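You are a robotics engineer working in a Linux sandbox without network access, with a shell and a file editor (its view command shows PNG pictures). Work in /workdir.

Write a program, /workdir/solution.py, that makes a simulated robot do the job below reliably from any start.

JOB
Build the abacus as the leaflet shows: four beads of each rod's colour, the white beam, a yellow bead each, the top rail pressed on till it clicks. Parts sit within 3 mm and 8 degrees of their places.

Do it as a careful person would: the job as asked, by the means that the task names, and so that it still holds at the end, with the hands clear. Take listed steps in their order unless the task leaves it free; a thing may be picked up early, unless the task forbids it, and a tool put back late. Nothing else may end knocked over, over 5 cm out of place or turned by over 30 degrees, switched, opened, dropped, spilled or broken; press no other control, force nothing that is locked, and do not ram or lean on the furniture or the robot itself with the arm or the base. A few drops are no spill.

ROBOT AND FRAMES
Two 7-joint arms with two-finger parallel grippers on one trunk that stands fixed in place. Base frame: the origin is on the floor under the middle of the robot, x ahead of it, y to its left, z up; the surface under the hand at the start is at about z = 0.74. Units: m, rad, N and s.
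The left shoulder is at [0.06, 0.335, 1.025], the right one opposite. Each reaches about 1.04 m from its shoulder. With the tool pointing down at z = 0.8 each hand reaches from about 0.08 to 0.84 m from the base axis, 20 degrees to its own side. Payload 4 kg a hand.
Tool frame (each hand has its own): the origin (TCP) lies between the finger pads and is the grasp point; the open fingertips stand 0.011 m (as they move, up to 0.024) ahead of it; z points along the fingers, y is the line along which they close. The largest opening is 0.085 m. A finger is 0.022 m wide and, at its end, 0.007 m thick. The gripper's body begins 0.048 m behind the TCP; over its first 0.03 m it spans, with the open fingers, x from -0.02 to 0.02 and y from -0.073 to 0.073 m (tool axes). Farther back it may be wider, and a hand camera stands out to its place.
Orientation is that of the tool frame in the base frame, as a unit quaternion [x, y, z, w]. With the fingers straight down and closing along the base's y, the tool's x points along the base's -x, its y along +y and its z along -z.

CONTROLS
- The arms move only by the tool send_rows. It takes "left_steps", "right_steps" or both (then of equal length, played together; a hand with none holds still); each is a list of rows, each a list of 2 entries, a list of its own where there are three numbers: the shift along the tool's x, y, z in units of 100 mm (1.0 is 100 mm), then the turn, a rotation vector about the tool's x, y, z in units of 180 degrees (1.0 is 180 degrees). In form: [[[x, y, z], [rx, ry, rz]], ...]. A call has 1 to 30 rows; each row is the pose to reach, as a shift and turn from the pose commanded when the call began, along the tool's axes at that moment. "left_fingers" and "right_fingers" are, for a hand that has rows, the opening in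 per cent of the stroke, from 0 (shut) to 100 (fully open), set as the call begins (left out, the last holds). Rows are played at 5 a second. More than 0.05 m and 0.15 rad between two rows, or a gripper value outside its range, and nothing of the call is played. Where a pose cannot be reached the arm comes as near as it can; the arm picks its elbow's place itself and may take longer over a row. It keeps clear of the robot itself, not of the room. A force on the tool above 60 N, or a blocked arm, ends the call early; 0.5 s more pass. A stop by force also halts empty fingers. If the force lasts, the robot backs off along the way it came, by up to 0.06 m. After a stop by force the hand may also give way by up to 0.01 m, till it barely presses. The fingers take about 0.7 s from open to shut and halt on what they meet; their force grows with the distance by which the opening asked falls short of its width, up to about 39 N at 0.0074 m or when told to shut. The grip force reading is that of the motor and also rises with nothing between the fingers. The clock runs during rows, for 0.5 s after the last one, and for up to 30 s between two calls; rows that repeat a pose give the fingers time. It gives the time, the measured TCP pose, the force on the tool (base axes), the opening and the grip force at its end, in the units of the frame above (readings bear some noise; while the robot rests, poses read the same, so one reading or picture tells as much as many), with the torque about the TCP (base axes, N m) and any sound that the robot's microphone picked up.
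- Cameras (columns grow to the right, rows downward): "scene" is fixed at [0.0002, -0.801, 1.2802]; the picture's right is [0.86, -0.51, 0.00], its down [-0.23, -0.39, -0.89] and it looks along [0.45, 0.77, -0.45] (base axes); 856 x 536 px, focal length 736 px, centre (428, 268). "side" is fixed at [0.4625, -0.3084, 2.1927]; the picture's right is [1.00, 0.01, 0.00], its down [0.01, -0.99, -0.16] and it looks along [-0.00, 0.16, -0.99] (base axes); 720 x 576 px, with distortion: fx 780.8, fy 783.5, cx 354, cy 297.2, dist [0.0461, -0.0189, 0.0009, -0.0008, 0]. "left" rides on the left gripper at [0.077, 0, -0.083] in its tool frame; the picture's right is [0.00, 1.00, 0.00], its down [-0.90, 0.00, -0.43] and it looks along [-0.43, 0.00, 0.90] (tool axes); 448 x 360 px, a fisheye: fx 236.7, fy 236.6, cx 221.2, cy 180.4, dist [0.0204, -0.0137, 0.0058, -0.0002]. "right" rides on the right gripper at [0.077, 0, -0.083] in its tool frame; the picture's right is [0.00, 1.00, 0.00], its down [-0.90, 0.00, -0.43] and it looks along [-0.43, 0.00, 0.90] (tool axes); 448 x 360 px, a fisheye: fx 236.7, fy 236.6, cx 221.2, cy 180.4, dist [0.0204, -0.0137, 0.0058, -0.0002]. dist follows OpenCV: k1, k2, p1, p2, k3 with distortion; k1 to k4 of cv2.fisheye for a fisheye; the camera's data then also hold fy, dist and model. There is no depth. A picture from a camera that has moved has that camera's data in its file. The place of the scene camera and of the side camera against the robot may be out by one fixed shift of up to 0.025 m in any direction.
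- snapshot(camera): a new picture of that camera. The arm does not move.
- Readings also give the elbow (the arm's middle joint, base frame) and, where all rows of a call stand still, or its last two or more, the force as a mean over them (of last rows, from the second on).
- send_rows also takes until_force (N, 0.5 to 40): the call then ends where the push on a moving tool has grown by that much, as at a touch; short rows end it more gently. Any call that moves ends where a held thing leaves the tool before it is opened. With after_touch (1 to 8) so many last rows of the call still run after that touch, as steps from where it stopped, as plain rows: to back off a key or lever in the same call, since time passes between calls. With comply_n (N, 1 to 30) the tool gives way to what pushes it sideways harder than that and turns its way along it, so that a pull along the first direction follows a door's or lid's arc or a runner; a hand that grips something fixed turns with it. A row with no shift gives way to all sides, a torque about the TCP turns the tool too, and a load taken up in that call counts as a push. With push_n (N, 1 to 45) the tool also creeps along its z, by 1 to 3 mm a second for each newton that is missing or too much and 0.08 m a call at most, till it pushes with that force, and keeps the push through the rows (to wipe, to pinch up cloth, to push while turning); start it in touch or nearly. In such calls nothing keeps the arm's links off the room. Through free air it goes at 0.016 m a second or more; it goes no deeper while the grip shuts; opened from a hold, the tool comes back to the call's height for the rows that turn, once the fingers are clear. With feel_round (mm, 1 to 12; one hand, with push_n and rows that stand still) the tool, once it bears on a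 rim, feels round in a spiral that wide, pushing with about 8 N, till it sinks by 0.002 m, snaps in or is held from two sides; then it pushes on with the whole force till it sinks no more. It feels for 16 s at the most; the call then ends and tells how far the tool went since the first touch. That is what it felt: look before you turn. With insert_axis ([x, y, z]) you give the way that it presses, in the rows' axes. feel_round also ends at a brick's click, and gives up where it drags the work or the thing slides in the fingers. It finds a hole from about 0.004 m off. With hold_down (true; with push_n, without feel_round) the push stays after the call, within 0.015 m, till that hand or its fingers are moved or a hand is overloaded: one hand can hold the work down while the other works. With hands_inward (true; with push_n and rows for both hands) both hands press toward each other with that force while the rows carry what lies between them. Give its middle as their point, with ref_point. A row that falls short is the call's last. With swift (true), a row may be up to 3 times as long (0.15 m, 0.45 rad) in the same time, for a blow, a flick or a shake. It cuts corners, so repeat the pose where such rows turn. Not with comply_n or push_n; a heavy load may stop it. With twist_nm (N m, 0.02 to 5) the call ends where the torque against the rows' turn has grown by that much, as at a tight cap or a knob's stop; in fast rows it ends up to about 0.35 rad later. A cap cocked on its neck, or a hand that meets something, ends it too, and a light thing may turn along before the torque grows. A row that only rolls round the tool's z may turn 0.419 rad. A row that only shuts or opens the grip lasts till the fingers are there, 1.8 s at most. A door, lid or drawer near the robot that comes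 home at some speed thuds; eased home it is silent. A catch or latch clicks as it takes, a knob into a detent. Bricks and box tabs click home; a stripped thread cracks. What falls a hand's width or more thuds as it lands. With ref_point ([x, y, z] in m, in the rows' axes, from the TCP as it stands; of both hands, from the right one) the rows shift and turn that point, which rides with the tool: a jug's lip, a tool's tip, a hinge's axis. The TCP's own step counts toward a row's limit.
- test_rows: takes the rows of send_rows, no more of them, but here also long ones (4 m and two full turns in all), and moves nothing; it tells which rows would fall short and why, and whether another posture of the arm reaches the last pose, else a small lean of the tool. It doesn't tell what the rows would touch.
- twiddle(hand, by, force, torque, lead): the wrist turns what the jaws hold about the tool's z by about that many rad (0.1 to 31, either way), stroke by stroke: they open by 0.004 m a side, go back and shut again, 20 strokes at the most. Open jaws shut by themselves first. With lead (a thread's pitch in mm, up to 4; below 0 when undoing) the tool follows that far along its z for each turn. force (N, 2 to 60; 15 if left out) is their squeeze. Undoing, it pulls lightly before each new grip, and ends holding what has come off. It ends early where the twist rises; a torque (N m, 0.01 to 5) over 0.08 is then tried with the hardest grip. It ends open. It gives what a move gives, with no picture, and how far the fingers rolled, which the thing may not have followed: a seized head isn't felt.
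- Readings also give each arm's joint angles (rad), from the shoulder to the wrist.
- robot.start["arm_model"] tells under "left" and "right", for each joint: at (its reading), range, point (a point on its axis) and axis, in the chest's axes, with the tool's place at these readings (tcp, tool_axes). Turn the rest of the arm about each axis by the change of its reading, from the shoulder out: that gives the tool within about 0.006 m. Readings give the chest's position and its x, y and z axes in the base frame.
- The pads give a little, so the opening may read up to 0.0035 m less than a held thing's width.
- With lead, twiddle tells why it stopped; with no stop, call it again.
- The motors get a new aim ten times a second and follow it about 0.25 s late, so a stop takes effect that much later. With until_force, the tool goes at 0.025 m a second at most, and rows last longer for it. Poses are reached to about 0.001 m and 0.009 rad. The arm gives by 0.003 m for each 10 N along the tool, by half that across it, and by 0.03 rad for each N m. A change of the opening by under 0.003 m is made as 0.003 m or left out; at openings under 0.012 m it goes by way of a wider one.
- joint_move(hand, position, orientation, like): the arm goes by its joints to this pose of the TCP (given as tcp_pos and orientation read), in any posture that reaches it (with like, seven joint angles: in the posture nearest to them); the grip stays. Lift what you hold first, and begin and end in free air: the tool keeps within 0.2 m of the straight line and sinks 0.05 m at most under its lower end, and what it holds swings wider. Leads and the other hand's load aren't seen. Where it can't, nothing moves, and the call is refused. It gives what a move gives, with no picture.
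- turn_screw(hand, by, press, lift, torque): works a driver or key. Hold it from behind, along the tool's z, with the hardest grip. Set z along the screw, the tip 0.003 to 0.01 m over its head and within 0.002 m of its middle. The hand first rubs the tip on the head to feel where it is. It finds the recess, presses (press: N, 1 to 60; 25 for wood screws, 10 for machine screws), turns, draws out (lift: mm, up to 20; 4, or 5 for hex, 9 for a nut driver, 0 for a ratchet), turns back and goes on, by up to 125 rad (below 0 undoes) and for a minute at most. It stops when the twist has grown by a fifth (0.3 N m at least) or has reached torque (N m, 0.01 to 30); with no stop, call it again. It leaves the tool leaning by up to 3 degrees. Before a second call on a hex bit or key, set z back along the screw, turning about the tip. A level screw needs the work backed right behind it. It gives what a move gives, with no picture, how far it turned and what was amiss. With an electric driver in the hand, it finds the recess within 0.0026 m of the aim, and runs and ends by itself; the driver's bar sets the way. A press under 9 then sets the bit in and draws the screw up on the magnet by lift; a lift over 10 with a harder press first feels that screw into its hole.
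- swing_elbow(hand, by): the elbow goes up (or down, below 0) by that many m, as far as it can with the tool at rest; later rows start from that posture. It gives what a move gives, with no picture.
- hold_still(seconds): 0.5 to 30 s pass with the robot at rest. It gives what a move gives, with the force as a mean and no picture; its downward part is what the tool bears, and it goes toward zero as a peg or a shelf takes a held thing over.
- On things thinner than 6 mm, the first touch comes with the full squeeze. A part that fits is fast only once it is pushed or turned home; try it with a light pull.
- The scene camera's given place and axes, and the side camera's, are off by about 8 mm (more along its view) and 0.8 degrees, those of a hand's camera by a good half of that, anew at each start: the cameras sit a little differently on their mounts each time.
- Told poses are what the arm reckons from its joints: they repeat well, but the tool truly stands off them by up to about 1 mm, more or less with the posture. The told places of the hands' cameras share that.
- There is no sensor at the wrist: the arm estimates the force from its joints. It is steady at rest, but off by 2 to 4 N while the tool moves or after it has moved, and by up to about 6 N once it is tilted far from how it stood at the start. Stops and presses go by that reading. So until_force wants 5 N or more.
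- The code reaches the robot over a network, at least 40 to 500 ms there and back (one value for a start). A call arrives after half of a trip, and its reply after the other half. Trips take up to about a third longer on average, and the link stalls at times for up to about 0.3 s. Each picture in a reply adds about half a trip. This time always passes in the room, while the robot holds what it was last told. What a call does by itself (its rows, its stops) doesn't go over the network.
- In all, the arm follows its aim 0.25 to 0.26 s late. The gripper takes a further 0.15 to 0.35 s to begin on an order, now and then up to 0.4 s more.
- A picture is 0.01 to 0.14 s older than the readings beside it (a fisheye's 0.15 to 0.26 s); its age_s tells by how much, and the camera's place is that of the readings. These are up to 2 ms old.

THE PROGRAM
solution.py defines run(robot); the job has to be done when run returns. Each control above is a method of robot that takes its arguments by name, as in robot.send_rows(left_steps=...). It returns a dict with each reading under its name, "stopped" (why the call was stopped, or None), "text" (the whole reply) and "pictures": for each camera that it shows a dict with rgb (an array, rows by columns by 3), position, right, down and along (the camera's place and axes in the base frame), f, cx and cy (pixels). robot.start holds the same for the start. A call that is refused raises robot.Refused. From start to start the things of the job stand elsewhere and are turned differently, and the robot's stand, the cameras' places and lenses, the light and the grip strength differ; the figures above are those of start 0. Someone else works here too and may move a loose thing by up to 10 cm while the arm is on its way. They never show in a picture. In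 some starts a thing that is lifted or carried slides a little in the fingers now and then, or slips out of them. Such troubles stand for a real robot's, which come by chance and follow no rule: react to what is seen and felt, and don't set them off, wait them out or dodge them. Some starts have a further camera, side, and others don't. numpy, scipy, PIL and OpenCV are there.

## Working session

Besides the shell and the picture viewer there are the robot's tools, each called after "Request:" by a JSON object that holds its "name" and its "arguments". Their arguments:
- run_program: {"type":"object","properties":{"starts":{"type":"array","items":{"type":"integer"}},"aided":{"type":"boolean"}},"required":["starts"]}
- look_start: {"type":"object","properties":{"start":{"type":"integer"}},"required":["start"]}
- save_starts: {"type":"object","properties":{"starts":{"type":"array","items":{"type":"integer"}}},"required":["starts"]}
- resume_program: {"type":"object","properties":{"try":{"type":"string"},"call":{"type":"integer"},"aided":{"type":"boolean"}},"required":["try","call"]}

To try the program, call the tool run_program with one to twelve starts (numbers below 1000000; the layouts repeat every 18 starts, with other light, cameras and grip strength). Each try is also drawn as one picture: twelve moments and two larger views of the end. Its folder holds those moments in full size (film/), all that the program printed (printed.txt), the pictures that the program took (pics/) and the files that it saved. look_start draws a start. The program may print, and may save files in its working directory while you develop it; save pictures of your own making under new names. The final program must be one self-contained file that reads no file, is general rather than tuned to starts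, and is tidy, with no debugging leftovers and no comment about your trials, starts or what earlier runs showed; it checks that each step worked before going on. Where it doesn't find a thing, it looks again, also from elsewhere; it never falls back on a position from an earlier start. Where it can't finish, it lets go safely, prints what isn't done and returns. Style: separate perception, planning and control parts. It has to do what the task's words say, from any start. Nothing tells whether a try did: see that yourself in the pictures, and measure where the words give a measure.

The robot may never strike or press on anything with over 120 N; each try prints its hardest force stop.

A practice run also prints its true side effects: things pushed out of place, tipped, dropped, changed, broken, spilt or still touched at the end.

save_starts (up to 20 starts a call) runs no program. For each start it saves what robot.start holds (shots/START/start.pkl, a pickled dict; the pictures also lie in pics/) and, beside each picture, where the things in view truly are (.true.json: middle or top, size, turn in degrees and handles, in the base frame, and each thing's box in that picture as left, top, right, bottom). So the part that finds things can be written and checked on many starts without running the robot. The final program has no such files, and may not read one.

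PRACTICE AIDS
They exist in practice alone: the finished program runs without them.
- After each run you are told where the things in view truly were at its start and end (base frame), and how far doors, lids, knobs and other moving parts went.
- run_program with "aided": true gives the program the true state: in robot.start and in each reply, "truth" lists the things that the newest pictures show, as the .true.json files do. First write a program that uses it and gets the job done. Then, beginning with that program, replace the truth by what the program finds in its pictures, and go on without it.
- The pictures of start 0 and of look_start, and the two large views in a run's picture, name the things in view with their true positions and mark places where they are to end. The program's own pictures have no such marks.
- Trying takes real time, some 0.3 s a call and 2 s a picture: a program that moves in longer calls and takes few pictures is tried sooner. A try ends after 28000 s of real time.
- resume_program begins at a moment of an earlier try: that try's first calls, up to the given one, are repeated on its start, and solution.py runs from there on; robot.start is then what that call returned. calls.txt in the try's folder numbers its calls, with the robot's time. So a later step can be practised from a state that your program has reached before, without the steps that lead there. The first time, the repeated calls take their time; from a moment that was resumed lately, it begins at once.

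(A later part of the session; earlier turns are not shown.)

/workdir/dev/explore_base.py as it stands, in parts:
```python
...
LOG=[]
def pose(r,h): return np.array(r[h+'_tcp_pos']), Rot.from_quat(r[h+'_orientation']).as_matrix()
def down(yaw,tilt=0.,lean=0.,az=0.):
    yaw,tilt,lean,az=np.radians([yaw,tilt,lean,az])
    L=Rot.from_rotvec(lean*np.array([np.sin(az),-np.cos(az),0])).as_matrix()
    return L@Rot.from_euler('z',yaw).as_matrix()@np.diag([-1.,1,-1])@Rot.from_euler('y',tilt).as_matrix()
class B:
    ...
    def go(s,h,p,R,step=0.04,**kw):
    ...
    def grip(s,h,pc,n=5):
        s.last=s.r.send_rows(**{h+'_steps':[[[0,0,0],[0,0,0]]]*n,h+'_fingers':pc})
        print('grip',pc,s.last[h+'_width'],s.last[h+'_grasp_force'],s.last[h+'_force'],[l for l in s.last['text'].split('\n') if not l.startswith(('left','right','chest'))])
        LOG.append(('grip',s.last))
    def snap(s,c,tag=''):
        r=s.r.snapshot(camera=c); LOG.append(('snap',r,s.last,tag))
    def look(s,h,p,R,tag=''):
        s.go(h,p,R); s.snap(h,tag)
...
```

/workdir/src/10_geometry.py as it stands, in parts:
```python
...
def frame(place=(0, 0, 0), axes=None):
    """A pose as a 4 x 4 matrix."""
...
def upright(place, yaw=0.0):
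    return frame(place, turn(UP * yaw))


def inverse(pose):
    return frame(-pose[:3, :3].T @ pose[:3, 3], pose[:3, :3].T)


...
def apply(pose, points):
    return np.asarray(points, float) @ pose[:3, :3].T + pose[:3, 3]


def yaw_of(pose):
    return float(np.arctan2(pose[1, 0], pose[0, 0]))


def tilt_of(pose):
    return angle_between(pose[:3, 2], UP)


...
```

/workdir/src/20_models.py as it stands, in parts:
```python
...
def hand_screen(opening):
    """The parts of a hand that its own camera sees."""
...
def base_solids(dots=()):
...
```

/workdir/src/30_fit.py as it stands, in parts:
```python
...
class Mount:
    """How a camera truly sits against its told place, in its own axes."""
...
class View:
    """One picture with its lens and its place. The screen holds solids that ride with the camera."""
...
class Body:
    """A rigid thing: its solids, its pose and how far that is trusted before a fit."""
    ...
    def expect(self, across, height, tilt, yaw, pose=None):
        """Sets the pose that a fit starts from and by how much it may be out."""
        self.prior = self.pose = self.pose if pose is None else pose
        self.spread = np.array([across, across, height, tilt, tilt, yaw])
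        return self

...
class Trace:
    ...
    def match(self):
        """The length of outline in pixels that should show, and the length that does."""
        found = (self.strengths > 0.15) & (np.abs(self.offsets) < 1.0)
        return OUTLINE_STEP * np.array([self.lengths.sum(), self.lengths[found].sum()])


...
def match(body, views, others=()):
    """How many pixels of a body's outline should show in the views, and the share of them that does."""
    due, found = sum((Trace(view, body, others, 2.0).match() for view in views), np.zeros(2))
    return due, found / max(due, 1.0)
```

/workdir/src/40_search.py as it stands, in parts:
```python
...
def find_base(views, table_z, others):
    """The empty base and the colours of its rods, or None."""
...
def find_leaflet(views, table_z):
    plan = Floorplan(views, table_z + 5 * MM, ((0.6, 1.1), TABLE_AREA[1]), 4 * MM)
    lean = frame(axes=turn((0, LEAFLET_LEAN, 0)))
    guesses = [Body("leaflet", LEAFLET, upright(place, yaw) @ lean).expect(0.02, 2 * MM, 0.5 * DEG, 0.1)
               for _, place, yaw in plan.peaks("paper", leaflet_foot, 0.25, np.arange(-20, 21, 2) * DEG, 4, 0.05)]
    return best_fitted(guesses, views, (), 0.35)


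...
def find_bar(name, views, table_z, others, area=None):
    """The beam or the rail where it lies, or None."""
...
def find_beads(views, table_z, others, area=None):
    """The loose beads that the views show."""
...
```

View /workdir/start0/pics/000_scene.png

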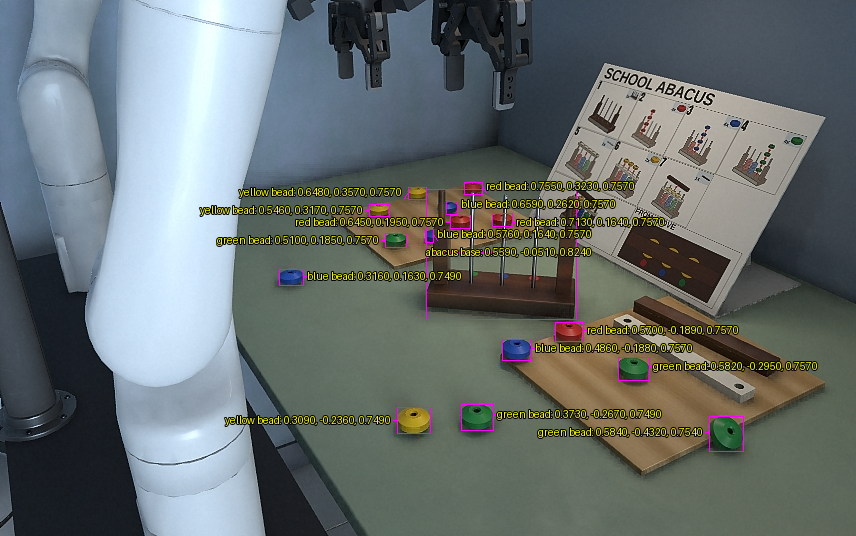

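```bash
cd /workdir && ls shots/3/pics runs/004_start3 runs/004_start3/pics | head -80; cat shots/3/pics/000_scene.true.json | head -c 3000; cat solution.py | tail -40
```

```text
runs/004_start3:
calls.txt
film
film.png
log.pkl
pics
printed.txt
solution.py

runs/004_start3/pics:
000_left.json
000_left.png
000_right.json
000_right.png
000_scene.json
000_scene.png
000_side.json
000_side.png
003_right.json
003_right.png
006_right.json
006_right.png
008_right.json
008_right.png
011_right.json
011_right.png
013_right.json
013_right.png
015_right.json
015_right.png
018_right.json
018_right.png
020_right.json
020_right.png
023_right.json
023_right.png
025_right.json
025_right.png
028_right.json
028_right.png
030_right.json
030_right.png
032_right.json
032_right.png
036_right.json
036_right.png
039_right.json
039_right.png
041_right.json
041_right.png
044_right.json
044_right.png
048_right.json
048_right.png
050_right.json
050_right.png
052_right.json
052_right.png
055_right.json
055_right.png
057_right.json
057_right.png
060_right.json
060_right.png
062_right.json
062_right.png
065_right.json
065_right.png
071_left.json
071_left.png
074_left.json
074_left.png
076_left.json
076_left.png
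077_right.json
077_right.png
080_left.json
080_left.png
081_right.json
081_right.png
{"time_s": 0.0, "things": [{"name": "abacus base", "centre": [0.556, -0.005, 0.824], "size": [0.21, 0.08, 0.168], "yaw": -161.0, "tilt": 0, "foot_top_z": [0.74, 0.908], "box": [264, 223, 394, 371]}, {"name": "red bead", "centre": [0.796, 0.25, 0.757], "size": [0.036, 0.036, 0.018], "yaw": -112.0, "tilt": 0, "foot_top_z": [0.748, 0.766]}, {"name": "red bead", "centre": [0.768, 0.103, 0.752], "size": [0.036, 0.036, 0.018], "yaw": -60.0, "tilt": 26, "foot_top_z": [0.733, 0.771], "box": [387, 289, 408, 305]}, {"name": "red bead", "centre": [0.83, 0.317, 0.753], "size": [0.036, 0.036, 0.018], "yaw": -120.0, "tilt": 31, "foot_top_z": [0.732, 0.773], "box": [344, 263, 356, 272]}, {"name": "red bead", "centre": [0.622, -0.208, 0.757], "size": [0.036, 0.036, 0.018], "yaw": -67.0, "tilt": 0, "foot_top_z": [0.748, 0.766], "box": [451, 353, 478, 371]}, {"name": "yellow bead", "centre": [0.687, 0.132, 0.757], "size": [0.036, 0.036, 0.018], "yaw": 134.0, "tilt": 0, "foot_top_z": [0.748, 0.766], "box": [339, 292, 356, 305]}, {"name": "blue bead", "centre": [0.706, 0.243, 0.757], "size": [0.036, 0.036, 0.018], "yaw": -11.0, "tilt": 0, "foot_top_z": [0.748, 0.766], "box": [316, 278, 331, 290]}, {"name": "blue bead", "centre": [0.765, 0.182, 0.757], "size": [0.036, 0.036, 0.018], "yaw": -123.0, "tilt": 0, "foot_top_z": [0.748, 0.766]}, {"name": "blue bead", "centre": [0.386, 0.203, 0.749], "size": [0.036, 0.036, 0.018], "yaw": 53.0, "tilt": 0, "foot_top_z": [0.74, 0.758], "box": [148, 320, 173, 335]}, {"name": "blue bead", "centre": [0.606, -0.444, 0.749], "size": [0.036, 0.036, 0.018], "yaw": -70.0, "tilt": 0, "foot_top_z": [0.74, 0.758], "box": [592, 421, 627, 444]}, {"name": "yellow bead", "centre": [0.533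, 0.31, 0.757], "size": [0.036, 0.036, 0.018], "yaw": -149.0, "tilt": 0, "foot_top_z": [0.748, 0.766], "box": [206, 286, 228, 298]}, {"name": "green bead", "centre": [0.816, -0.292, 0.752], "size": [0.036, 0.036, 0.018], "yaw": 100.0, "tilt": 29, "foot_top_z": [0.735, 0.77], "box": [591, 342, 617, 358]}, {"name": "green bead", "centre": [0.554, 0.248, 0.757], "size": [0.036, 0.036, 0.018], "yaw": 101.0, "tilt": 0, "foot_top_z": [0.748, 0.766], "box": [235, 291, 257, 304]}, {"name": "green bead", "centre": [0.673, -0.263, 0.757], "size": [0.036, 0.036, 0.018], "yaw": 98.0, "tilt": 0, "foot_top_z": [0.748, 0.766], "box": [508, 356, 536, 373]}, {"name": "green bead", "centre": [0.475, -0.434, 0.749], "size": [0.036, 0.036, 0.018], "yaw": 73.0, "tilt": 0, "foot_top_z": [0.74, 0.758], "box": [504, 455, 542, 482]}, {"name": "yellow bead", "centre": [0.51, -0.239, 0.757], "size": [0.036, 0.036, 0.018], "yaw": 155.0, "tilt": 0, "foot_top_z": [0.748, 0.766], "box": [401, 381, 432, 401]}]}def main(b,robot):
    # start 3: base (0.556,-0.005) yaw -161
    b.go('left',[0.38,0.42,1.05],down(-10))
    c=np.array([0.556,-0.005]); h='right'
    b.look(h,[0.5,-0.1,1.0],down(0),'base')
    b.look(h,[*c,0.96],down(19),'base')
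    b.look(h,[*(c+[0,-0.03]),0.94],down(0),'base')
    b.look(h,[*c,0.95],down(-30),'base')
    b.look(h,[*c,0.945],down(-71),'base')
    b.look(h,[*(c+[0.03,0.01]),0.935],down(-71),'base')
    b.look(h,[*(c+[-0.03,-0.01]),0.935],down(-71),'base')
    b.look(h,[*c,0.95],down(-115),'base')
    b.look(h,[*c,0.95],down(-161),'base')
    b.look(h,[*c,0.95],down(-205),'base')
    b.look(h,[*c,0.945],down(-251),'base')
    b.look(h,[*(c+[0.02,-0.06]),0.94],down(-251,-25),'base')
    b.look(h,[*(c+[0.03,-0.09]),0.94],down(-251,-40),'base')
    b.go(h,[*(c+[0.03,-0.09]),0.97],down(-251,-20))
    b.look(h,[*(c+[-0.05,-0.1]),0.96],down(-160),'base')
    b.look(h,[*(c+[-0.05,-0.1]),0.96],down(-60),'base')
    b.look(h,[*(c+[-0.15,-0.1]),0.93],down(15,-30),'base')
    b.look(h,[*(c+[-0.15,-0.1]),0.85],down(30,-40),'base')
    b.go(h,[*(c+[-0.15,-0.1]),0.95],down(0))
    b.look(h,[0.6,-0.3,0.95],down(0),'bars')
    b.look(h,[0.72,-0.3,0.88],down(0,0,10,0),'bars')
    b.look(h,[0.72,-0.3,0.86],down(-45,0,10,0),'bars')
    b.look(h,[0.70,-0.35,0.86],down(-90,0,10,0),'bars')
    b.look(h,[0.66,-0.35,0.84],down(-135,0,0,0),'bars')
    b.look(h,[0.62,-0.33,0.84],down(-180,0,0,0),'bars')
    b.look(h,[0.62,-0.33,0.84],down(-90,0,0,0),'bars')
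    b.look(h,[0.62,-0.33,0.82],down(0,-25,0,0),'bars')
    # gripper seen from the other hand
    b.go(h,[0.40,-0.25,1.0],down(0))
    b.go(h,[0.36,-0.22,0.95],down(-90))
    b.go(h,[0.36,-0.22,0.95],down(-180))
    b.go('left',[0.36,0.12,0.98],down(-90,-55))
    b.snap('left','grip')
    b.go(h,[0.36,-0.22,0.95],down(-90)); b.snap('left','grip')
    for pc in (65,43,28,0):
        b.grip(h,pc); b.snap('left','grip'); b.snap('right','fingers')
```

```bash
cd /workdir && python -c "
import cv2,numpy as np
fs=['003_right','013_right','032_right','050_right','071_left','074_left','080_left','081_right']
ims=[cv2.imread('runs/004_start3/pics/%s.png'%f) for f in fs]
cv2.imwrite('dev/a.png',np.vstack([np.hstack(ims[:4]),np.hstack(ims[4:])]))
"; cat runs/004_start3/printed.txt | tail -30; cat runs/004_start3/calls.txt | head
```

```text
go right 17.3 [-0.5  0.1 -0.4] [-0.003  0.002  0.001] None [0.384, 0.721, -0.407, 1.227, 0.278, 1.243, 1.115] [2.0, -0.9, -1.2] 0.0853 0.0 []
go right 19.9 [0.3 0.8 0.2] [ 0.002 -0.003 -0.004] None [0.482, 0.77, -0.218, 1.037, 0.155, 1.353, 0.466] [-0.9, 1.8, 1.2] 0.0853 0.0 []
go right 22.5 [-0.3 -0.8  0.4] [-0.003  0.004  0.004] None [0.564, 0.749, -0.033, 1.059, 0.026, 1.332, -0.267] [0.4, -0.2, 0.8] 0.0853 0.0 []
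go right 25.1 [ 0.4 -0.3  0.1] [0.    0.002 0.001] None [0.642, 0.749, 0.14, 1.059, -0.096, 1.337, -0.955] [0.3, -1.0, 0.8] 0.0853 0.1 []
go right 27.7 [-0.2  0.6 -0.4] [ 0.002 -0.004 -0.002] None [0.726, 0.759, 0.319, 1.079, -0.227, 1.333, -1.674] [-1.1, -1.0, 0.0] 0.0853 0.0 []
go right 29.9 [-0.3 -0.5 -0.2] [ 0.     0.003 -0.001] None [0.316, 0.738, 0.133, 1.21, -0.541, 1.299, -1.276] [0.7, 0.8, 1.4] 0.0853 0.1 []
go right 31.6 [ 0.6  0.4 -0.3] [-0.001 -0.002  0.004] None [0.094, 0.824, 0.033, 1.187, -0.707, 1.401, -1.089] [1.2, 0.7, 0.8] 0.0853 0.1 []
go right 33.6 [-0.2  0.8  0.5] [-0.001  0.004  0.   ] None [0.321, 0.707, 0.171, 1.136, -0.461, 1.382, -1.321] [-0.7, 0.6, 0.4] 0.0853 0.1 []
go right 36.9 [-0.3  0.   0. ] [ 0.001  0.004 -0.005] None [0.408, 0.522, -0.087, 1.447, 0.045, 1.173, -0.148] [0.2, 0.0, 1.1] 0.0853 0.0 []
go right 40.9 [ 0.2 -0.9  0.3] [0.001 0.006 0.002] None [0.15, 0.579, -0.515, 1.428, 0.284, 1.211, 1.398] [-2.7, -0.4, 0.2] 0.0853 0.2 []
go right 44.2 [0.3 0.2 0. ] [ 0.002 -0.003 -0.001] None [0.244, 0.213, -0.588, 2.267, 1.063, 0.435, 1.681] [0.9, -0.6, 1.1] 0.0853 0.0 []
go right 47.6 [-0.4 -0.3 12.1] [0.025 0.035 0.037] None [0.017, 0.557, -0.853, 2.527, 2.297, 0.702, 0.737] [-1.5, 0.1, 0.9] 0.0853 0.0 []
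go right 51.3 [-0.2  0.1  0.5] [-0.002 -0.006 -0.002] None [-0.084, 0.527, -0.979, 1.745, 0.483, 1.126, 2.098] [0.7, 0.6, -1.6] 0.0853 0.0 []
go right 53.8 [-0.5 -0.5 -0.5] [ 0.002  0.004 -0.002] None [-0.384, 0.791, -0.892, 1.272, 0.602, 1.353, 2.66] [-1.1, -1.0, 1.4] 0.0853 0.2 []
go right 55.9 [ 0.7 -0.1  0. ] [-0.002 -0.004  0.004] None [-0.283, 0.983, -0.799, 1.091, 0.747, 1.148, 2.676] [0.0, 0.4, 1.4] 0.0853 0.0 []
go right 58.4 [-0.1 -0.1  1.1] [ 0.    -0.001 -0.   ] None [-0.225, 0.956, -0.628, 1.117, 0.611, 1.061, 1.955] [-1.3, 1.3, 1.3] 0.0853 0.0 []
go right 61.0 [-0.1  0.3 -0.3] [ 0.     0.004 -0.001] None [-0.278, 0.883, -0.496, 1.218, 0.463, 0.967, 1.312] [1.1, 2.5, 0.4] 0.0853 0.0 []
go right 63.5 [-0.3 -0.3 -0.8] [-0.001 -0.007  0.001] None [-0.175, 0.899, -0.298, 1.171, 0.267, 1.112, 0.648] [0.8, 0.0, 0.6] 0.0853 0.0 []
go right 66.1 [0.8 0.4 0.6] [0.002 0.004 0.   ] None [-0.063, 0.791, -0.108, 1.365, 0.089, 0.99, -0.063] [1.4, -1.3, 0.8] 0.0853 0.2 []
go right 69.8 [-0.8 -0.6 -0.2] [-0.     0.003 -0.003] None [-0.276, 0.852, -0.517, 1.358, 0.443, 1.047, 1.258] [-2.3, -1.8, -0.1] 0.0853 0.1 []
go right 73.5 [ 0.   0.2 -0.3] [0.006 0.003 0.001] None [-0.38, 0.737, -0.574, 1.881, 1.22, 0.394, 2.054] [1.9, -1.4, 0.6] 0.0853 0.0 []
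go right 76.5 [-0.3 -0.5  0.3] [-0.004 -0.006  0.   ] None [-0.696, 0.36, -1.21, 1.831, 0.361, 1.196, 2.517] [1.6, 0.3, -0.7] 0.0853 0.1 []
go right 79.8 [ 0.7 -0.4  0. ] [ 0.01  -0.001  0.   ] None [-0.316, 0.236, -0.787, 2.009, 0.199, 0.983, 1.002] [0.0, 1.3, 2.3] 0.0853 0.0 []
go right 83.2 [-0.5  0.5  0. ] [-0.     0.004 -0.002] None [-0.07, 0.178, -0.483, 2.026, 0.103, 0.956, -0.466] [0.5, -0.9, -0.2] 0.0853 0.0 []
go left 84.3 [ 18.4 284.9  68.1] [-0.637  0.768 -1.211] stopped in row 2 (left hand): the arm was blocked (upper arm on something outside); the commanded pose is now the measured one [-1.422, 0.482, -1.658, 1.784, 0.468, 1.386, 3.063] [1.3, -1.4, -0.5] 0.0853 0.1 []
go right 88.0 [-0.4  0.2  0.3] [ 0.    -0.003 -0.003] None [-0.267, 0.215, -0.726, 2.018, 0.175, 0.97, 1.026] [0.2, -0.8, -0.4] 0.0853 0.1 []
grip 65 0.0553 0.1 [0.2, -0.8, -0.5] ['clock: 90.8', 'the left upper arm leant on something, up to 10 N', 'stops so far: 1']
grip 43 0.036 0.1 [0.3, -0.7, -0.8] ['clock: 93.9', 'the left upper arm leant on something, up to 10 N', 'stops so far: 1']
grip 28 0.024 0.1 [0.4, 0.1, -0.5] ['clock: 96.8', 'the left upper arm leant on something, up to 11 N', 'stops so far: 1']
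grip 0 0.0 29.1 [0.4, 0.2, -0.5] ['clock: 100.0', 'the left upper arm leant on something, up to 10 N', 'stops so far: 1']
1 3.1 s send_rows
2 4.8 s send_rows
3 5.1 s snapshot
4 7.0 s send_rows
5 7.2 s snapshot
6 9.0 s send_rows
7 9.3 s snapshot
8 11.1 s send_rows
9 11.4 s snapshot
10 13.7 s send_rows
```

View /workdir/dev/a.png

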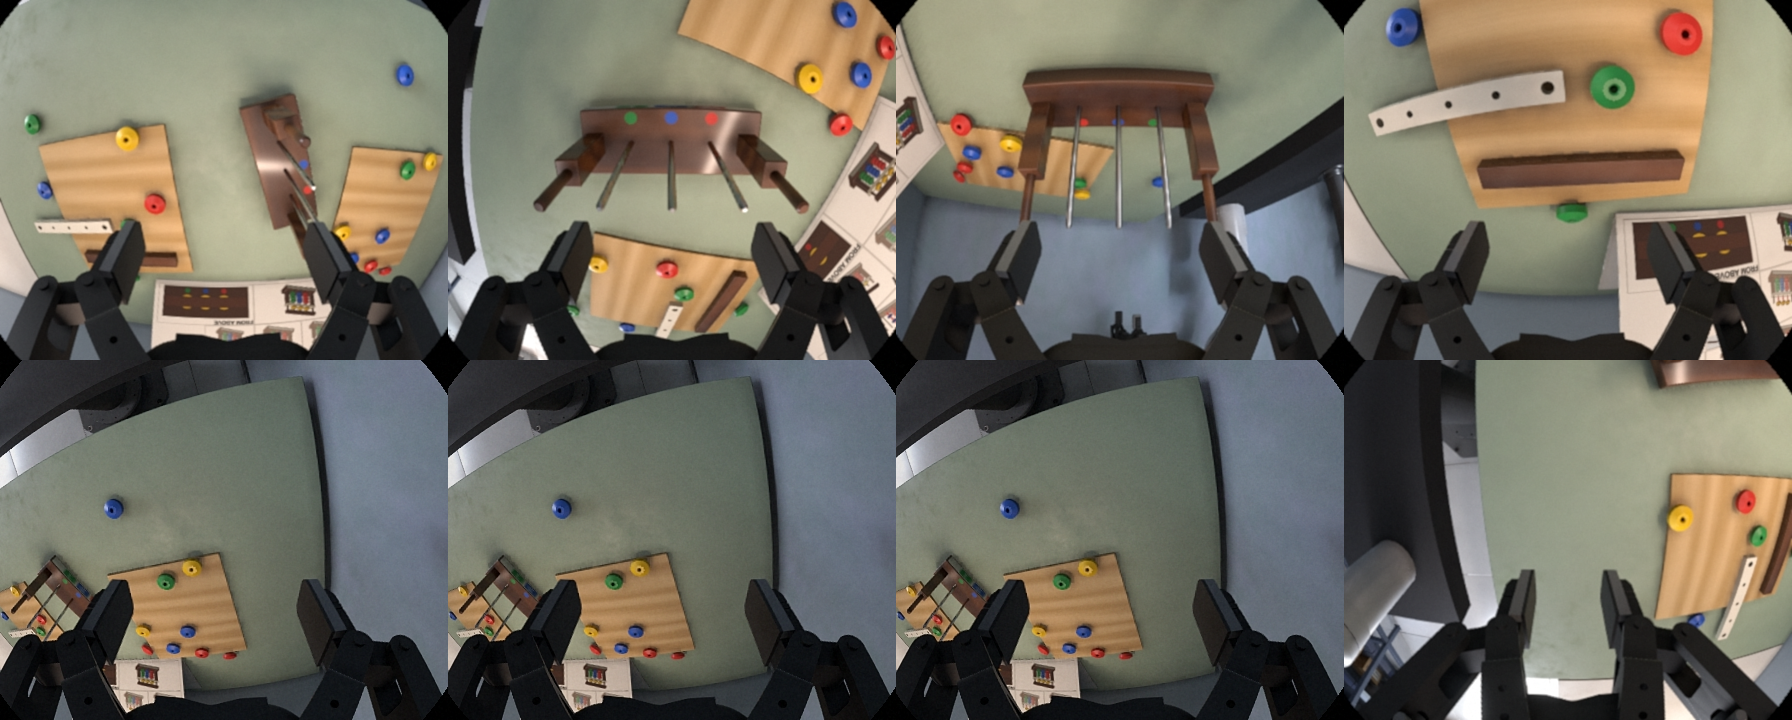

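```bash
cd /workdir && cat dev/t4.py | head -30; python - <<'E'
exec(open('dev/lib.py').read())
c=pickle.load(open('dev/cal3b.pkl','rb'));print(type(c),len(c));print(c[0])
L=[l for l in pickle.load(open('runs/004_start3/log.pkl','rb')) if l[0]=='snap'][:25]
M=Mount();M.pose=c[0];scr=hand_screen(0.085)
V=[View(l[1]['pictures']['right'],M,scr) for l in L]
lf=find_leaflet(V[:3],0.74)
b,col=find_base(V[:10],0.74,[lf])
fit([b.expect(.005,.003,.2*DEG,.05)],V[:11])
np.set_printoptions(precision=5)
print(b.place,yaw_of(b.pose)/DEG,col)
for n,p in (('beam',None),('rail',None)):
    x=find_bar(n,V[17:],0.74,[b,lf],((0.5,0.85),(-0.55,-0.15)));print(n,x.place,yaw_of(x.pose)/DEG,tilt_of(x.pose)/DEG,match(x,V[17:]))
for x in find_beads(V[17:],0.74,[b,lf]): print(x.name,x.place,tilt_of(x.pose)/DEG)
E
```

```text
exec(open('dev/lib.py').read());exec(open('dev/geofit.py').read())
L=[l for l in pickle.load(open('runs/004_start3/log.pkl','rb')) if l[0]=='snap'][:25]
G=float(sys.argv[1]);FS=float(sys.argv[2])
M=Mount();scr=hand_screen(0.085)
V=[View(l[1]['pictures']['right'],M,scr) for l in L]
M.pose,E=pickle.load(open('dev/cal3b.pkl','rb'))
for v,e in zip(V,E):
    v.error=e;v.paint('red');v.rgb=(120/G*(v.rgb/120)**G).astype('f');v.focal*=FS
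bp=dict(R=18,b=4,r1=9.5,h=9)
def bead(p,b): return [lathe(0,0,[(p['r1'],-p['h']),(p['R'],-p['b']),(p['R'],p['b']),(p['r1'],p['h'])],b.name,48)]
B=[]
for t in truth(3):
    if 'bead' in t['name'] and t['tilt']==0:
        c=t['name'].split()[0];B.append(Body(c,None,frame(t['centre'])).expect(3*MM,1*MM,0.002,0.01));B[-1].solids=bead(bp,B[-1])
par=dict(L=105,W=40,H=22,px=88,pa=10.5,pb=12.5,ph=111,dr=4.7,dh=165,rx=45,rr=3,rh=164,sy=29,sr=7)
b=Body('base',mkbase(par),upright((0.556,-0.005,0.743),-161*DEG)).expect(3*MM,1*MM,0.003,0.02)
import io,contextlib
for it,r in enumerate((3,2,1.5,1.5)):
    fit(B+[b],V,reaches=(r,r),calibrate=True)
    with contextlib.redirect_stdout(io.StringIO() if it<3 else sys.stdout):
        geofit(mkbase,par,[b],V[:17],B,r)
        geofit(bead,bp,B,V,[b],r,free=['R','b'])
print(M.pose[:3,3]/MM,rotvec(M.pose[:3,:3])/DEG)
d=np.array([(x.place-x.prior[:3,3])/MM for x in B]);print(d.mean(0),d.std(0),(b.place-b.prior[:3,3])/MM)
print(np.std([np.r_[v.error[:3,3]/MM,rotvec(v.error[:3,:3])/DEG] for v in V],0))
<class 'tuple'> 2
[[ 1.    0.01  0.01 -0.  ]
 [-0.01  1.    0.    0.  ]
 [-0.01 -0.    1.   -0.  ]
 [ 0.    0.    0.    1.  ]]
[ 0.55659 -0.00627  0.74069] -161.02354761375764 ('red', 'blue', 'green')
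beam [ 0.68454 -0.40369  0.75425] -84.00817830725921 0.24795159859261756 (np.float64(3861.7122846249777), np.float64(0.9932226238977173))
rail [ 0.75285 -0.28592  0.7591 ] -85.38725228317081 5.9702556875637445 (np.float64(2998.2106622404203), np.float64(0.7506579465524478))
red [ 0.62274 -0.20919  0.75713] 0.3050170920160568
red [0.77037 0.10225 0.75502] 23.19928391947235
blue [ 0.607   -0.44549  0.74909] 1.0024846753327814
green [ 0.67411 -0.2637   0.75774] 6.121307181190656
green [ 0.4751  -0.43552  0.74844] 2.6495280875012206
green [ 0.81677 -0.29339  0.75248] 28.927353103006066
yellow [ 0.51059 -0.24034  0.75649] 1.0093456670733245
```

```bash
cd /workdir && python - <<'E' > dev/m3.txt
import pickle
c=pickle.load(open('dev/cal3b.pkl','rb'));print('M3=np.array(%r)'%c[0].tolist())
E
cat src/[1-4]0*.py dev/explore_base.py dev/m3.txt > solution.py && cat >> solution.py <<'E'
def extra(r): return [l for l in r['text'].split('\n') if not l.startswith(('left','right','chest','clock'))]
def main(b,robot):
    h='right'
    M=Mount();M.pose=M3
    base=Body('base',base_solids(('red','blue','green')),upright((0.5566,-0.0063,0.7405),-161.02*DEG))
    b.go('left',[0.36,0.30,1.0],down(60))
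    def view(tag):
        b.snap(h,tag); return View(LOG[-1][1]['pictures'][h],M,hand_screen(b.last[h+'_width']))
    def tool(): return frame(*pose(b.last,h))
    def bead(col,p,rod,yaw,depth,ahead=0.016,pitch=0,pc=0):
        p=np.array(p);R=down(yaw,pitch)
        b.go(h,p+[0,0,0.2],R,right_fingers=62)
        b.go(h,p-R[:,2]*0.08,R); view('pre')
        b.go(h,p-R[:,2]*ahead,R,until_force=10); view('at')
        b.grip(h,pc); view('held')
        b.go(h,p+[0,0,0.2],R); view('lifted')
        tip=apply(base.pose,[rod*MM,0,ROD_TOP])
        b.go(h,tip+[0,0,0.025]-R[:,2]*ahead,R); v=view('over')
        held=Body(col,BEAD[col],frame(tool()[:3,3]+R[:,2]*ahead)).expect(4*MM,4*MM,5*DEG,1)
        fit([held],[v],reaches=(8,5,3,2,1.5))
        base.expect(2*MM,0.3*MM,0.1*DEG,0.5*DEG); fit([base],[v],[held],reaches=(4,3,2,1.5))
        print('HELD',apply(inverse(tool()),held.place)/MM,tilt_of(held.pose)/DEG,match(held,[v]),'BASE',base.place,yaw_of(base.pose)/DEG,match(base,[v],[held]))
        tip=apply(base.pose,[rod*MM,0,ROD_TOP])
        t=tool()[:3,3]+(tip-held.place)
        b.go(h,t+[0,0,0.013],R); view('near')
        b.go(h,t+[0,0,-0.005],R,step=0.002,until_force=6); print(extra(b.last)); view('in')
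        if b.last['stopped']:
            b.go(h,t+[0,0,0.013],R); return
        b.go(h,t+[0,0,-depth],R,until_force=6); print(extra(b.last)); view('deep')
        b.grip(h,55); view('open')
        b.go(h,t+[0,0,0.04]-R[:,2]*ahead,R); print(extra(b.last)); view('after')
    bead('red',(0.6227,-0.2092,0.757),-45,-161,0.055)
    bead('green',(0.674,-0.2637,0.757),45,-161,0.01)
    bead('blue',(0.607,-0.4455,0.749),0,-71,0.025,ahead=0.0155)
    # beam
    def bar(name,p,yaw,ahead,solids,depth):
        p=np.array(p);R=down(yaw)
        b.go(h,p+[-0.05,0,0.2],R,right_fingers=55)
        b.go(h,p-R[:,2]*0.07,R); view('pre')
        b.go(h,p-R[:,2]*ahead,R,until_force=10); view('at')
        b.grip(h,0); view('held')
        b.go(h,p+[-0.03,0,0.08],R); view('lifted')
        b.go(h,[0.55,-0.25,0.99],R); view('lifted')
        R=down(-161)
        top=apply(base.pose,[0,0,DOWEL_TOP])
        b.go(h,top+[0,0,0.04]-R[:,2]*ahead+R[:,1]*0.05,R); v=view('beside')
        held=Body(name,solids,upright(tool()[:3,3]+R[:,2]*ahead,-161*DEG)).expect(4*MM,4*MM,2*DEG,2*DEG)
        fit([held],[v],reaches=(10,8,5,3,2,1.5))
        base.expect(2*MM,0.3*MM,0.1*DEG,0.5*DEG); fit([base],[v],[held],reaches=(4,3,2,1.5))
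        print('HELD',apply(inverse(tool()),held.place)/MM,tilt_of(held.pose)/DEG,yaw_of(held.pose)/DEG,match(held,[v]),'BASE',base.place,yaw_of(base.pose)/DEG,match(base,[v],[held]))
        T=base.pose@frame((0,0,DOWEL_TOP))@inverse(held.pose)@tool()
        t,R=T[:3,3],T[:3,:3]
        b.go(h,t+[0,0,0.03],R); view('over')
        b.go(h,t+[0,0,0.013],R); view('near')
        b.go(h,t+[0,0,-0.005],R,step=0.002,until_force=7); print(extra(b.last)); view('in')
        if not b.last['stopped']:
            b.go(h,t+[0,0,-depth],R,until_force=7); print(extra(b.last)); view('deep')
        print('z',b.last[h+'_tcp_pos'][2]-t[2])
        b.grip(h,50); view('open')
        b.go(h,t+[0,0,0.06],R); print(extra(b.last)); view('after')
        return t,R
    bar('beam',(0.6845,-0.4037,0.754),-84,0.0195,BEAM,0.05)
E
python -c "import ast;ast.parse(open('solution.py').read())"
```

```text
(no output)
```

Request:
{"name": "run_program", "arguments": {"starts": [3]}}

```text
start 3: the program ran to its end; ended at 127 s after 89 calls; force stops 0; side effects: none; picture: runs/006_start3/film.png
truly, at the start (base frame, m): abacus base middle [0.556, -0.005, 0.824], turned -161.0 degrees; red bead middle [0.796, 0.25, 0.757], turned -112.0 degrees; red bead middle [0.768, 0.103, 0.752], turned -60.0 degrees; red bead middle [0.83, 0.317, 0.753], turned -120.0 degrees; red bead middle [0.622, -0.208, 0.757], turned -67.0 degrees; yellow bead middle [0.687, 0.132, 0.757], turned 134.0 degrees; blue bead middle [0.706, 0.243, 0.757], turned -11.0 degrees; blue bead middle [0.765, 0.182, 0.757], turned -123.0 degrees; blue bead middle [0.386, 0.203, 0.749], turned 53.0 degrees; blue bead middle [0.606, -0.444, 0.749], turned -70.0 degrees; yellow bead middle [0.533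, 0.31, 0.757], turned -149.0 degrees; green bead middle [0.816, -0.292, 0.752], turned 100.0 degrees; green bead middle [0.554, 0.248, 0.757], turned 101.0 degrees; green bead middle [0.673, -0.263, 0.757], turned 98.0 degrees; green bead middle [0.475, -0.434, 0.749], turned 73.0 degrees; yellow bead middle [0.51, -0.239, 0.757], turned 155.0 degrees
truly, at the end (base frame, m): abacus base middle [0.556, -0.005, 0.824], turned -161.0 degrees; red bead middle [0.796, 0.25, 0.757], turned -112.0 degrees; red bead middle [0.768, 0.103, 0.752], turned -60.0 degrees; red bead middle [0.83, 0.317, 0.753], turned -120.0 degrees; red bead middle [0.598, 0.009, 0.775], turned -73.0 degrees; yellow bead middle [0.687, 0.132, 0.757], turned 134.0 degrees; blue bead middle [0.706, 0.243, 0.757], turned -11.0 degrees; blue bead middle [0.765, 0.182, 0.757], turned -123.0 degrees; blue bead middle [0.386, 0.203, 0.749], turned 53.0 degrees; blue bead middle [0.555, -0.006, 0.775], turned -59.0 degrees; yellow bead middle [0.533, 0.31, 0.757], turned -149.0 degrees; green bead middle [0.816, -0.292, 0.752], turned 100.0 degrees; green bead middle [0.554, 0.248, 0.757], turned 101.0 degrees; green bead middle [0.513, -0.02, 0.775], turned 113.0 degrees; green bead middle [0.475, -0.434, 0.749], turned 73.0 degrees; yellow bead middle [0.51, -0.239, 0.757], turned 155.0 degrees
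325, 1.141] [-1.4, 0.0, -2.0] 0.036 38.2 []
go right 85.3 [0.2 0.1 0.2] [ 0.006 -0.002  0.001] None [0.387, 0.82, -0.414, 1.089, 0.309, 1.297, 1.134] [-0.4, 0.1, -1.3] 0.036 38.5 []
[]
go right 87.5 [0.2 0.4 0.2] [-0.002  0.004 -0.009] None [0.382, 0.833, -0.412, 1.134, 0.318, 1.232, 1.134] [0.3, 1.1, -0.8] 0.036 37.6 []
[]
grip 55 0.0465 0.0 [0.3, 1.2, -0.9] ['clock: 90.0', 'heard: thud']
go right 92.0 [-0.7 -0.1  0.4] [-0.006 -0.005  0.001] None [0.398, 0.768, -0.421, 0.99, 0.297, 1.433, 1.152] [1.0, 0.8, 0.5] 0.0465 0.2 []
[]
go right 95.6 [-2.  -0.5 -1.3] [0.003 0.    0.004] None [-0.302, 0.744, -0.36, 1.11, 0.248, 1.332, 1.642] [-1.0, -0.3, 0.9] 0.0465 0.0 []
go right 97.3 [ 0.3  0.8 -0.3] [ 0.003 -0.003  0.001] None [-0.251, 0.99, -0.321, 1.035, 0.293, 1.162, 1.625] [-1.0, -0.2, 1.2] 0.0465 0.1 []
go right 100.7 [-0.2 -0.8  0. ] [-0.002  0.004  0.001] None [-0.258, 1.049, -0.312, 1.08, 0.305, 1.054, 1.618] [-1.6, 0.2, 0.3] 0.0465 0.0 []
grip 0 0.026 38.8 [-1.5, 0.1, 0.2] ['clock: 103.5']
go right 105.5 [ 0.   0.3 -0.1] [ 0.002 -0.004 -0.006] None [-0.279, 0.906, -0.33, 1.185, 0.295, 1.096, 1.613] [0.2, -1.3, -1.1] 0.026 39.0 []
go right 108.2 [-0.1  0.3  0.5] [ 0.     0.    -0.001] None [-0.086, 0.525, -0.405, 1.384, 0.208, 1.276, 1.347] [-0.7, -1.4, 0.0] 0.026 38.6 []
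go right 111.6 [ 0.9 -0.5  0.4] [-0.001  0.006  0.002] None [0.454, 0.712, -0.08, 1.07, 0.056, 1.354, -0.195] [-0.3, -0.9, -1.5] 0.026 38.6 []
HELD [-0.47648803  0.932096   19.26065565] 0.5416858705092061 -161.01137977370513 (np.float64(601.6723935873255), np.float64(0.9202402836521446)) BASE [ 0.55653476 -0.00627636  0.7407566 ] -161.03635008146554 (np.float64(803.3045225789899), np.float64(0.7280769523316653))
go right 113.4 [0.2 0.1 0.4] [-0.003 -0.004 -0.002] None [0.536, 0.749, -0.082, 1.037, 0.051, 1.356, -0.276] [-0.6, -2.0, -0.2] 0.026 38.7 []
go right 115.0 [-0.4 -0.7 -0.2] [0.011 0.    0.006] None [0.527, 0.752, -0.086, 1.087, 0.044, 1.295, -0.278] [0.8, -2.4, -1.9] 0.026 39.0 []
go right 118.1 [0.3 0.4 0.5] [-0.001 -0.002 -0.   ] None [0.534, 0.771, -0.082, 1.107, 0.052, 1.26, -0.279] [0.5, 0.5, -0.7] 0.026 39.1 []
[]
go right 121.3 [0.4 0.5 1.9] [-0.003 -0.    -0.   ] None [0.536, 0.81, -0.079, 1.176, 0.058, 1.15, -0.284] [0.0, -1.1, 2.9] 0.026 38.9 []
[]
z -0.048126714172088136
grip 50 0.0425 0.0 [0.3, 0.0, 0.5] ['clock: 124.2']
go right 126.2 [-0.2 -0.7 -1.8] [-0.002  0.002 -0.   ] None [0.538, 0.728, -0.08, 0.984, 0.051, 1.422, -0.276] [-0.4, -0.9, 0.5] 0.0425 0.1 []
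[]
```

```bash
cd /workdir && grep -v '^go' runs/006_start3/printed.txt | cut -c1-260; python - <<'E'
import pickle,cv2,numpy as np
L=[l for l in pickle.load(open('runs/006_start3/log.pkl','rb')) if l[0]=='snap']
print([(i,l[3]) for i,l in enumerate(L)])
ims=[L[i][1]['pictures']['right']['rgb'][...,::-1] for i in (0,2,4,5,7,8,9,24,34,35,36,41)]
cv2.imwrite('dev/a.png',np.vstack([np.hstack(ims[i:i+4]) for i in (0,4,8)]))
E
```

```text
grip 0 0.0355 38.5 [-1.0, -0.4, 1.7] ['clock: 16.4']
HELD [-9.67961158e-03  1.00507957e+00  1.52955004e+01] 0.42699506062090564 (np.float64(142.2760682162042), np.float64(0.8237173771935777)) BASE [ 0.55662544 -0.00619243  0.74050822] -161.0805672045768 (np.float64(813.941976803859), np.float64(0.735698549332041
[]
[]
grip 55 0.0465 0.1 [-0.4, -0.5, 1.4] ['clock: 32.4']
[]
grip 0 0.0355 38.9 [-1.1, -1.3, 0.0] ['clock: 45.7']
HELD [ 0.02847258  1.48066448 15.30003976] 1.0806211388383022 (np.float64(142.59360789609846), np.float64(0.9744366676823729)) BASE [ 0.55669615 -0.00634242  0.74058116] -161.1048409934971 (np.float64(964.9997912439562), np.float64(0.860958742667534))
[]
[]
grip 55 0.0473 0.1 [0.4, -1.0, 0.6] ['clock: 60.2', 'heard: thud']
[]
grip 0 0.036 38.7 [-1.0, -0.9, 1.4] ['clock: 74.1']
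HELD [ 0.05330311  0.06897778 15.80944255] 0.784297377236411 (np.float64(147.42808418956855), np.float64(0.44505357443836324)) BASE [ 0.5565662  -0.00609533  0.74078666] -161.1072593141242 (np.float64(1433.003289884983), np.float64(0.9009169997901779))
[]
[]
grip 55 0.0465 0.0 [0.3, 1.2, -0.9] ['clock: 90.0', 'heard: thud']
[]
grip 0 0.026 38.8 [-1.5, 0.1, 0.2] ['clock: 103.5']
HELD [-0.47648803  0.932096   19.26065565] 0.5416858705092061 -161.01137977370513 (np.float64(601.6723935873255), np.float64(0.9202402836521446)) BASE [ 0.55653476 -0.00627636  0.7407566 ] -161.03635008146554 (np.float64(803.3045225789899), np.float64(0.728076
[]
[]
z -0.048126714172088136
grip 50 0.0425 0.0 [0.3, 0.0, 0.5] ['clock: 124.2']
[]
[(0, 'pre'), (1, 'at'), (2, 'held'), (3, 'lifted'), (4, 'over'), (5, 'near'), (6, 'in'), (7, 'deep'), (8, 'open'), (9, 'after'), (10, 'pre'), (11, 'at'), (12, 'held'), (13, 'lifted'), (14, 'over'), (15, 'near'), (16, 'in'), (17, 'deep'), (18, 'open'), (19, 'after'), (20, 'pre'), (21, 'at'), (22, 'held'), (23, 'lifted'), (24, 'over'), (25, 'near'), (26, 'in'), (27, 'deep'), (28, 'open'), (29, 'after'), (30, 'pre'), (31, 'at'), (32, 'held'), (33, 'lifted'), (34, 'lifted'), (35, 'beside'), (36, 'over'), (37, 'near'), (38, 'in'), (39, 'deep'), (40, 'open'), (41, 'after')]
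```

View /workdir/dev/a.png

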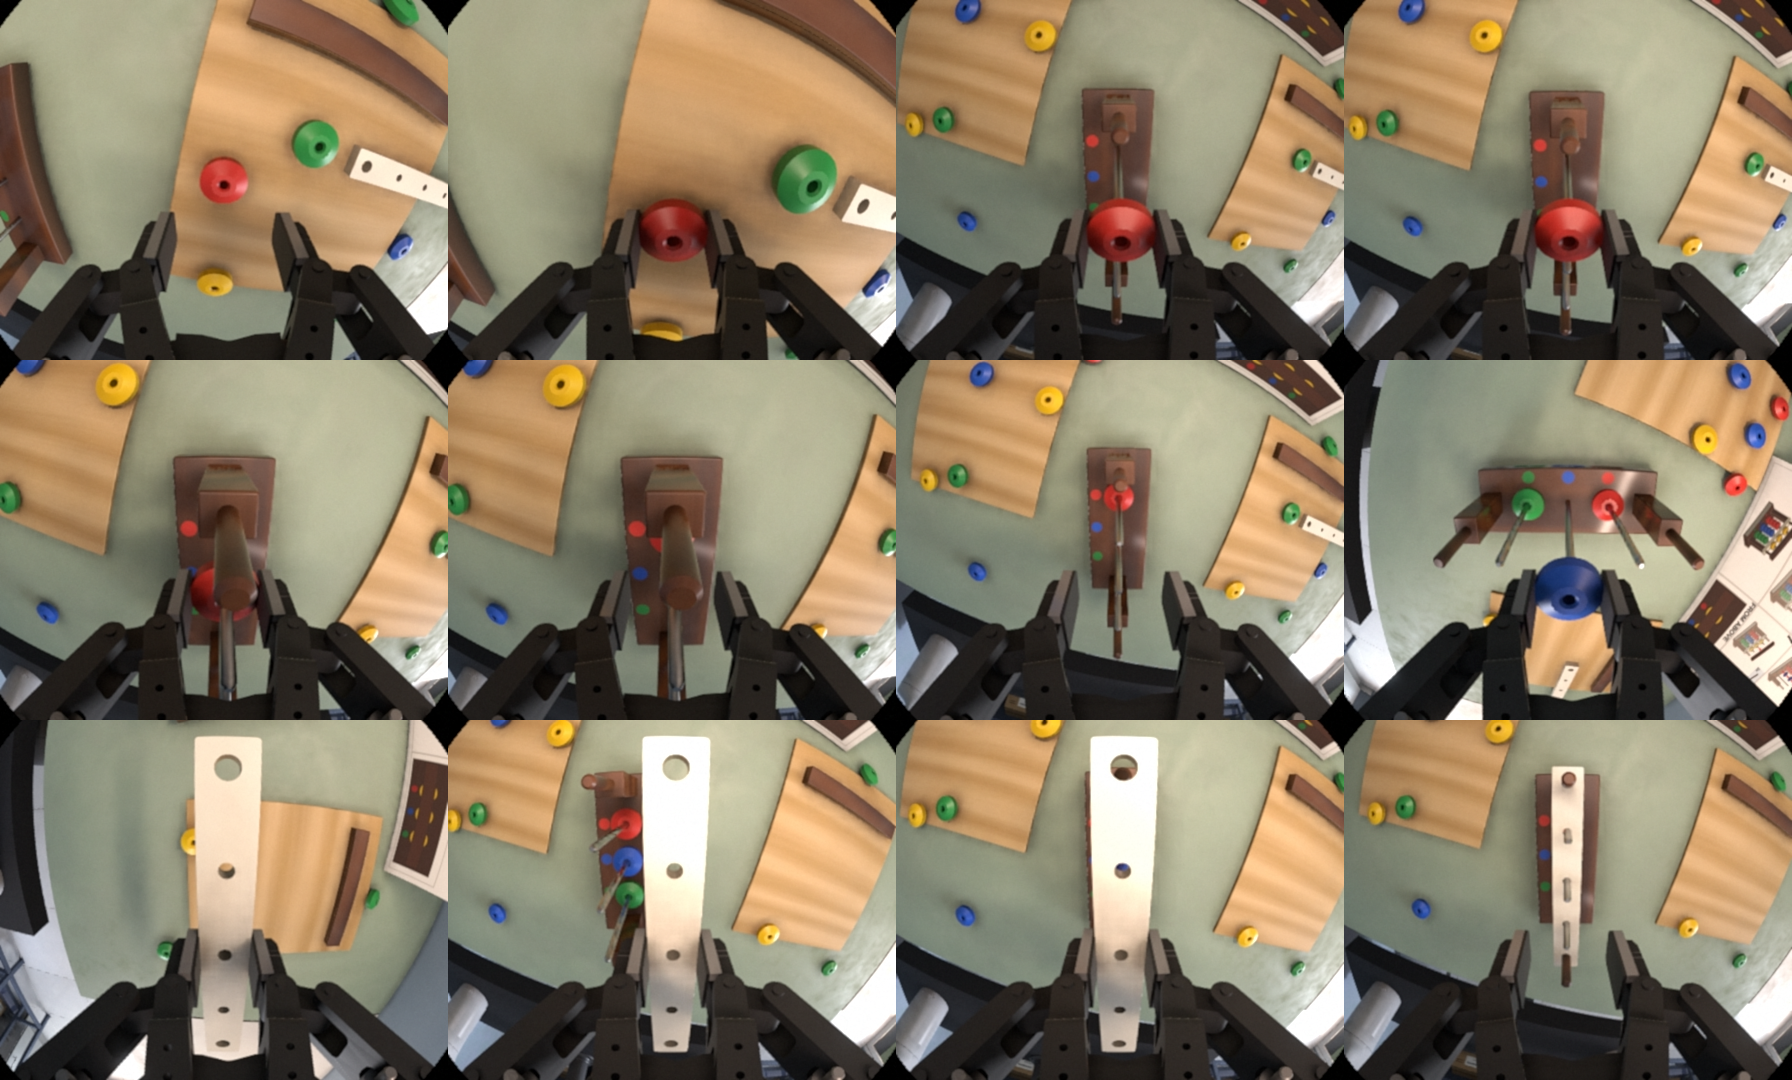

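```bash
cd /workdir && cat src/[1-4]0*.py dev/explore_base.py dev/m3.txt > solution.py && cat >> solution.py <<'E'
def extra(r): return [l for l in r['text'].split('\n') if not l.startswith(('left','right','chest','clock'))]
def main(b,robot):
    h='right'
    M=Mount();M.pose=M3
    base=Body('base',base_solids(('red','blue','green')),upright((0.5566,-0.0063,0.7405),-161.02*DEG))
    def view(tag):
        b.snap(h,tag); return View(LOG[-1][1]['pictures'][h],M,hand_screen(b.last[h+'_width']))
    def tool(): return frame(*pose(b.last,h))
    p=np.array((0.7525,-0.2859,0.757));R=down(-85.4);ahead=0.015;name='rail';solids=RAIL
    b.go(h,p+[-0.1,0,0.2],R,right_fingers=55)
    b.go(h,p+[-0.03,0,0.09],R); view('pre')
    b.go(h,p-R[:,2]*0.05,R); view('pre')
    b.go(h,p-R[:,2]*ahead,R,until_force=10); view('at')
    b.grip(h,0); view('held')
    b.go(h,p+[-0.03,0,0.08],R); view('lifted')
    b.go(h,[0.55,-0.25,0.99],R); view('lifted')
    b.go(h,[0.42,-0.15,1.05],R); b.snap('scene','rail')
    b.go(h,[0.42,-0.2,1.1],down(-85.4,0,60,-120)); b.snap('scene','rail')
    b.go(h,[0.42,-0.2,1.15],down(-85.4,0,100,-120)); b.snap('scene','rail')
    b.go(h,[0.42,-0.2,1.1],down(-85.4,0,60,-120))
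    b.go(h,[0.45,-0.15,1.05],R)
    R=down(-161)
    top=apply(base.pose,[0,0,DOWEL_TOP])
    b.go(h,top+[0,0,0.04]-R[:,2]*ahead+R[:,1]*0.05,R); v=view('beside')
    held=Body(name,solids,upright(tool()[:3,3]+R[:,2]*ahead,-161*DEG)).expect(4*MM,4*MM,2*DEG,2*DEG)
    fit([held],[v],reaches=(10,8,5,3,2,1.5))
    base.expect(2*MM,0.3*MM,0.1*DEG,0.5*DEG); fit([base],[v],[held],reaches=(4,3,2,1.5))
    print('HELD',apply(inverse(tool()),held.place)/MM,tilt_of(held.pose)/DEG,yaw_of(held.pose)/DEG,match(held,[v]),'BASE',base.place,yaw_of(base.pose)/DEG,match(base,[v],[held]))
    T=base.pose@frame((0,0,DOWEL_TOP))@inverse(held.pose)@tool()
    t,R=T[:3,3],T[:3,:3]
    b.go(h,t+[0,0,0.03],R); view('over')
    b.go(h,t+[0,0,0.013],R); view('near')
    b.go(h,t+[0,0,-0.02],R,step=0.002,until_force=7); print(extra(b.last)); view('in');b.snap('scene','in')
    print('z',b.last[h+'_tcp_pos'][2]-t[2],b.last[h+'_force'])
    b.grip(h,50); view('open')
    b.go(h,t+[0,0,0.06],R); print(extra(b.last)); view('after');b.snap('scene','after')
    b.grip(h,0)
    b.go(h,t+[0,0,0.0],R,step=0.004,until_force=6); print(extra(b.last),b.last[h+'_tcp_pos'][2]-0.7405,b.last[h+'_force']); view('touch')
    for n in (10,20,30,45):
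        b.last=robot.send_rows(right_steps=[[[0,0,0],[0,0,0]]]*8,push_n=n);print(n,extra(b.last),b.last[h+'_tcp_pos'][2]-0.7405,b.last[h+'_force'])
    b.snap('scene','pressed')
    b.go(h,t+[0,0,0.06],R)
    b.go(h,t+[0,0,0.0],R,step=0.004,until_force=6); print(extra(b.last),b.last[h+'_tcp_pos'][2]-0.7405,b.last[h+'_force']); view('touch')
    b.go(h,t+[0,0,0.06],R);b.grip(h,100);view('end')
    b.go(h,t+R[:,1]*0.07+[0,0,0.06],R);view('end')
    b.look(h,t+[0,0,0.06],down(-71),'end')
    b.look(h,t+[0.03,-0.09,0.03],down(-71,25),'end')
    b.snap('scene','end')
E
python -c "import ast;ast.parse(open('solution.py').read())"
```

```text
(no output)
```

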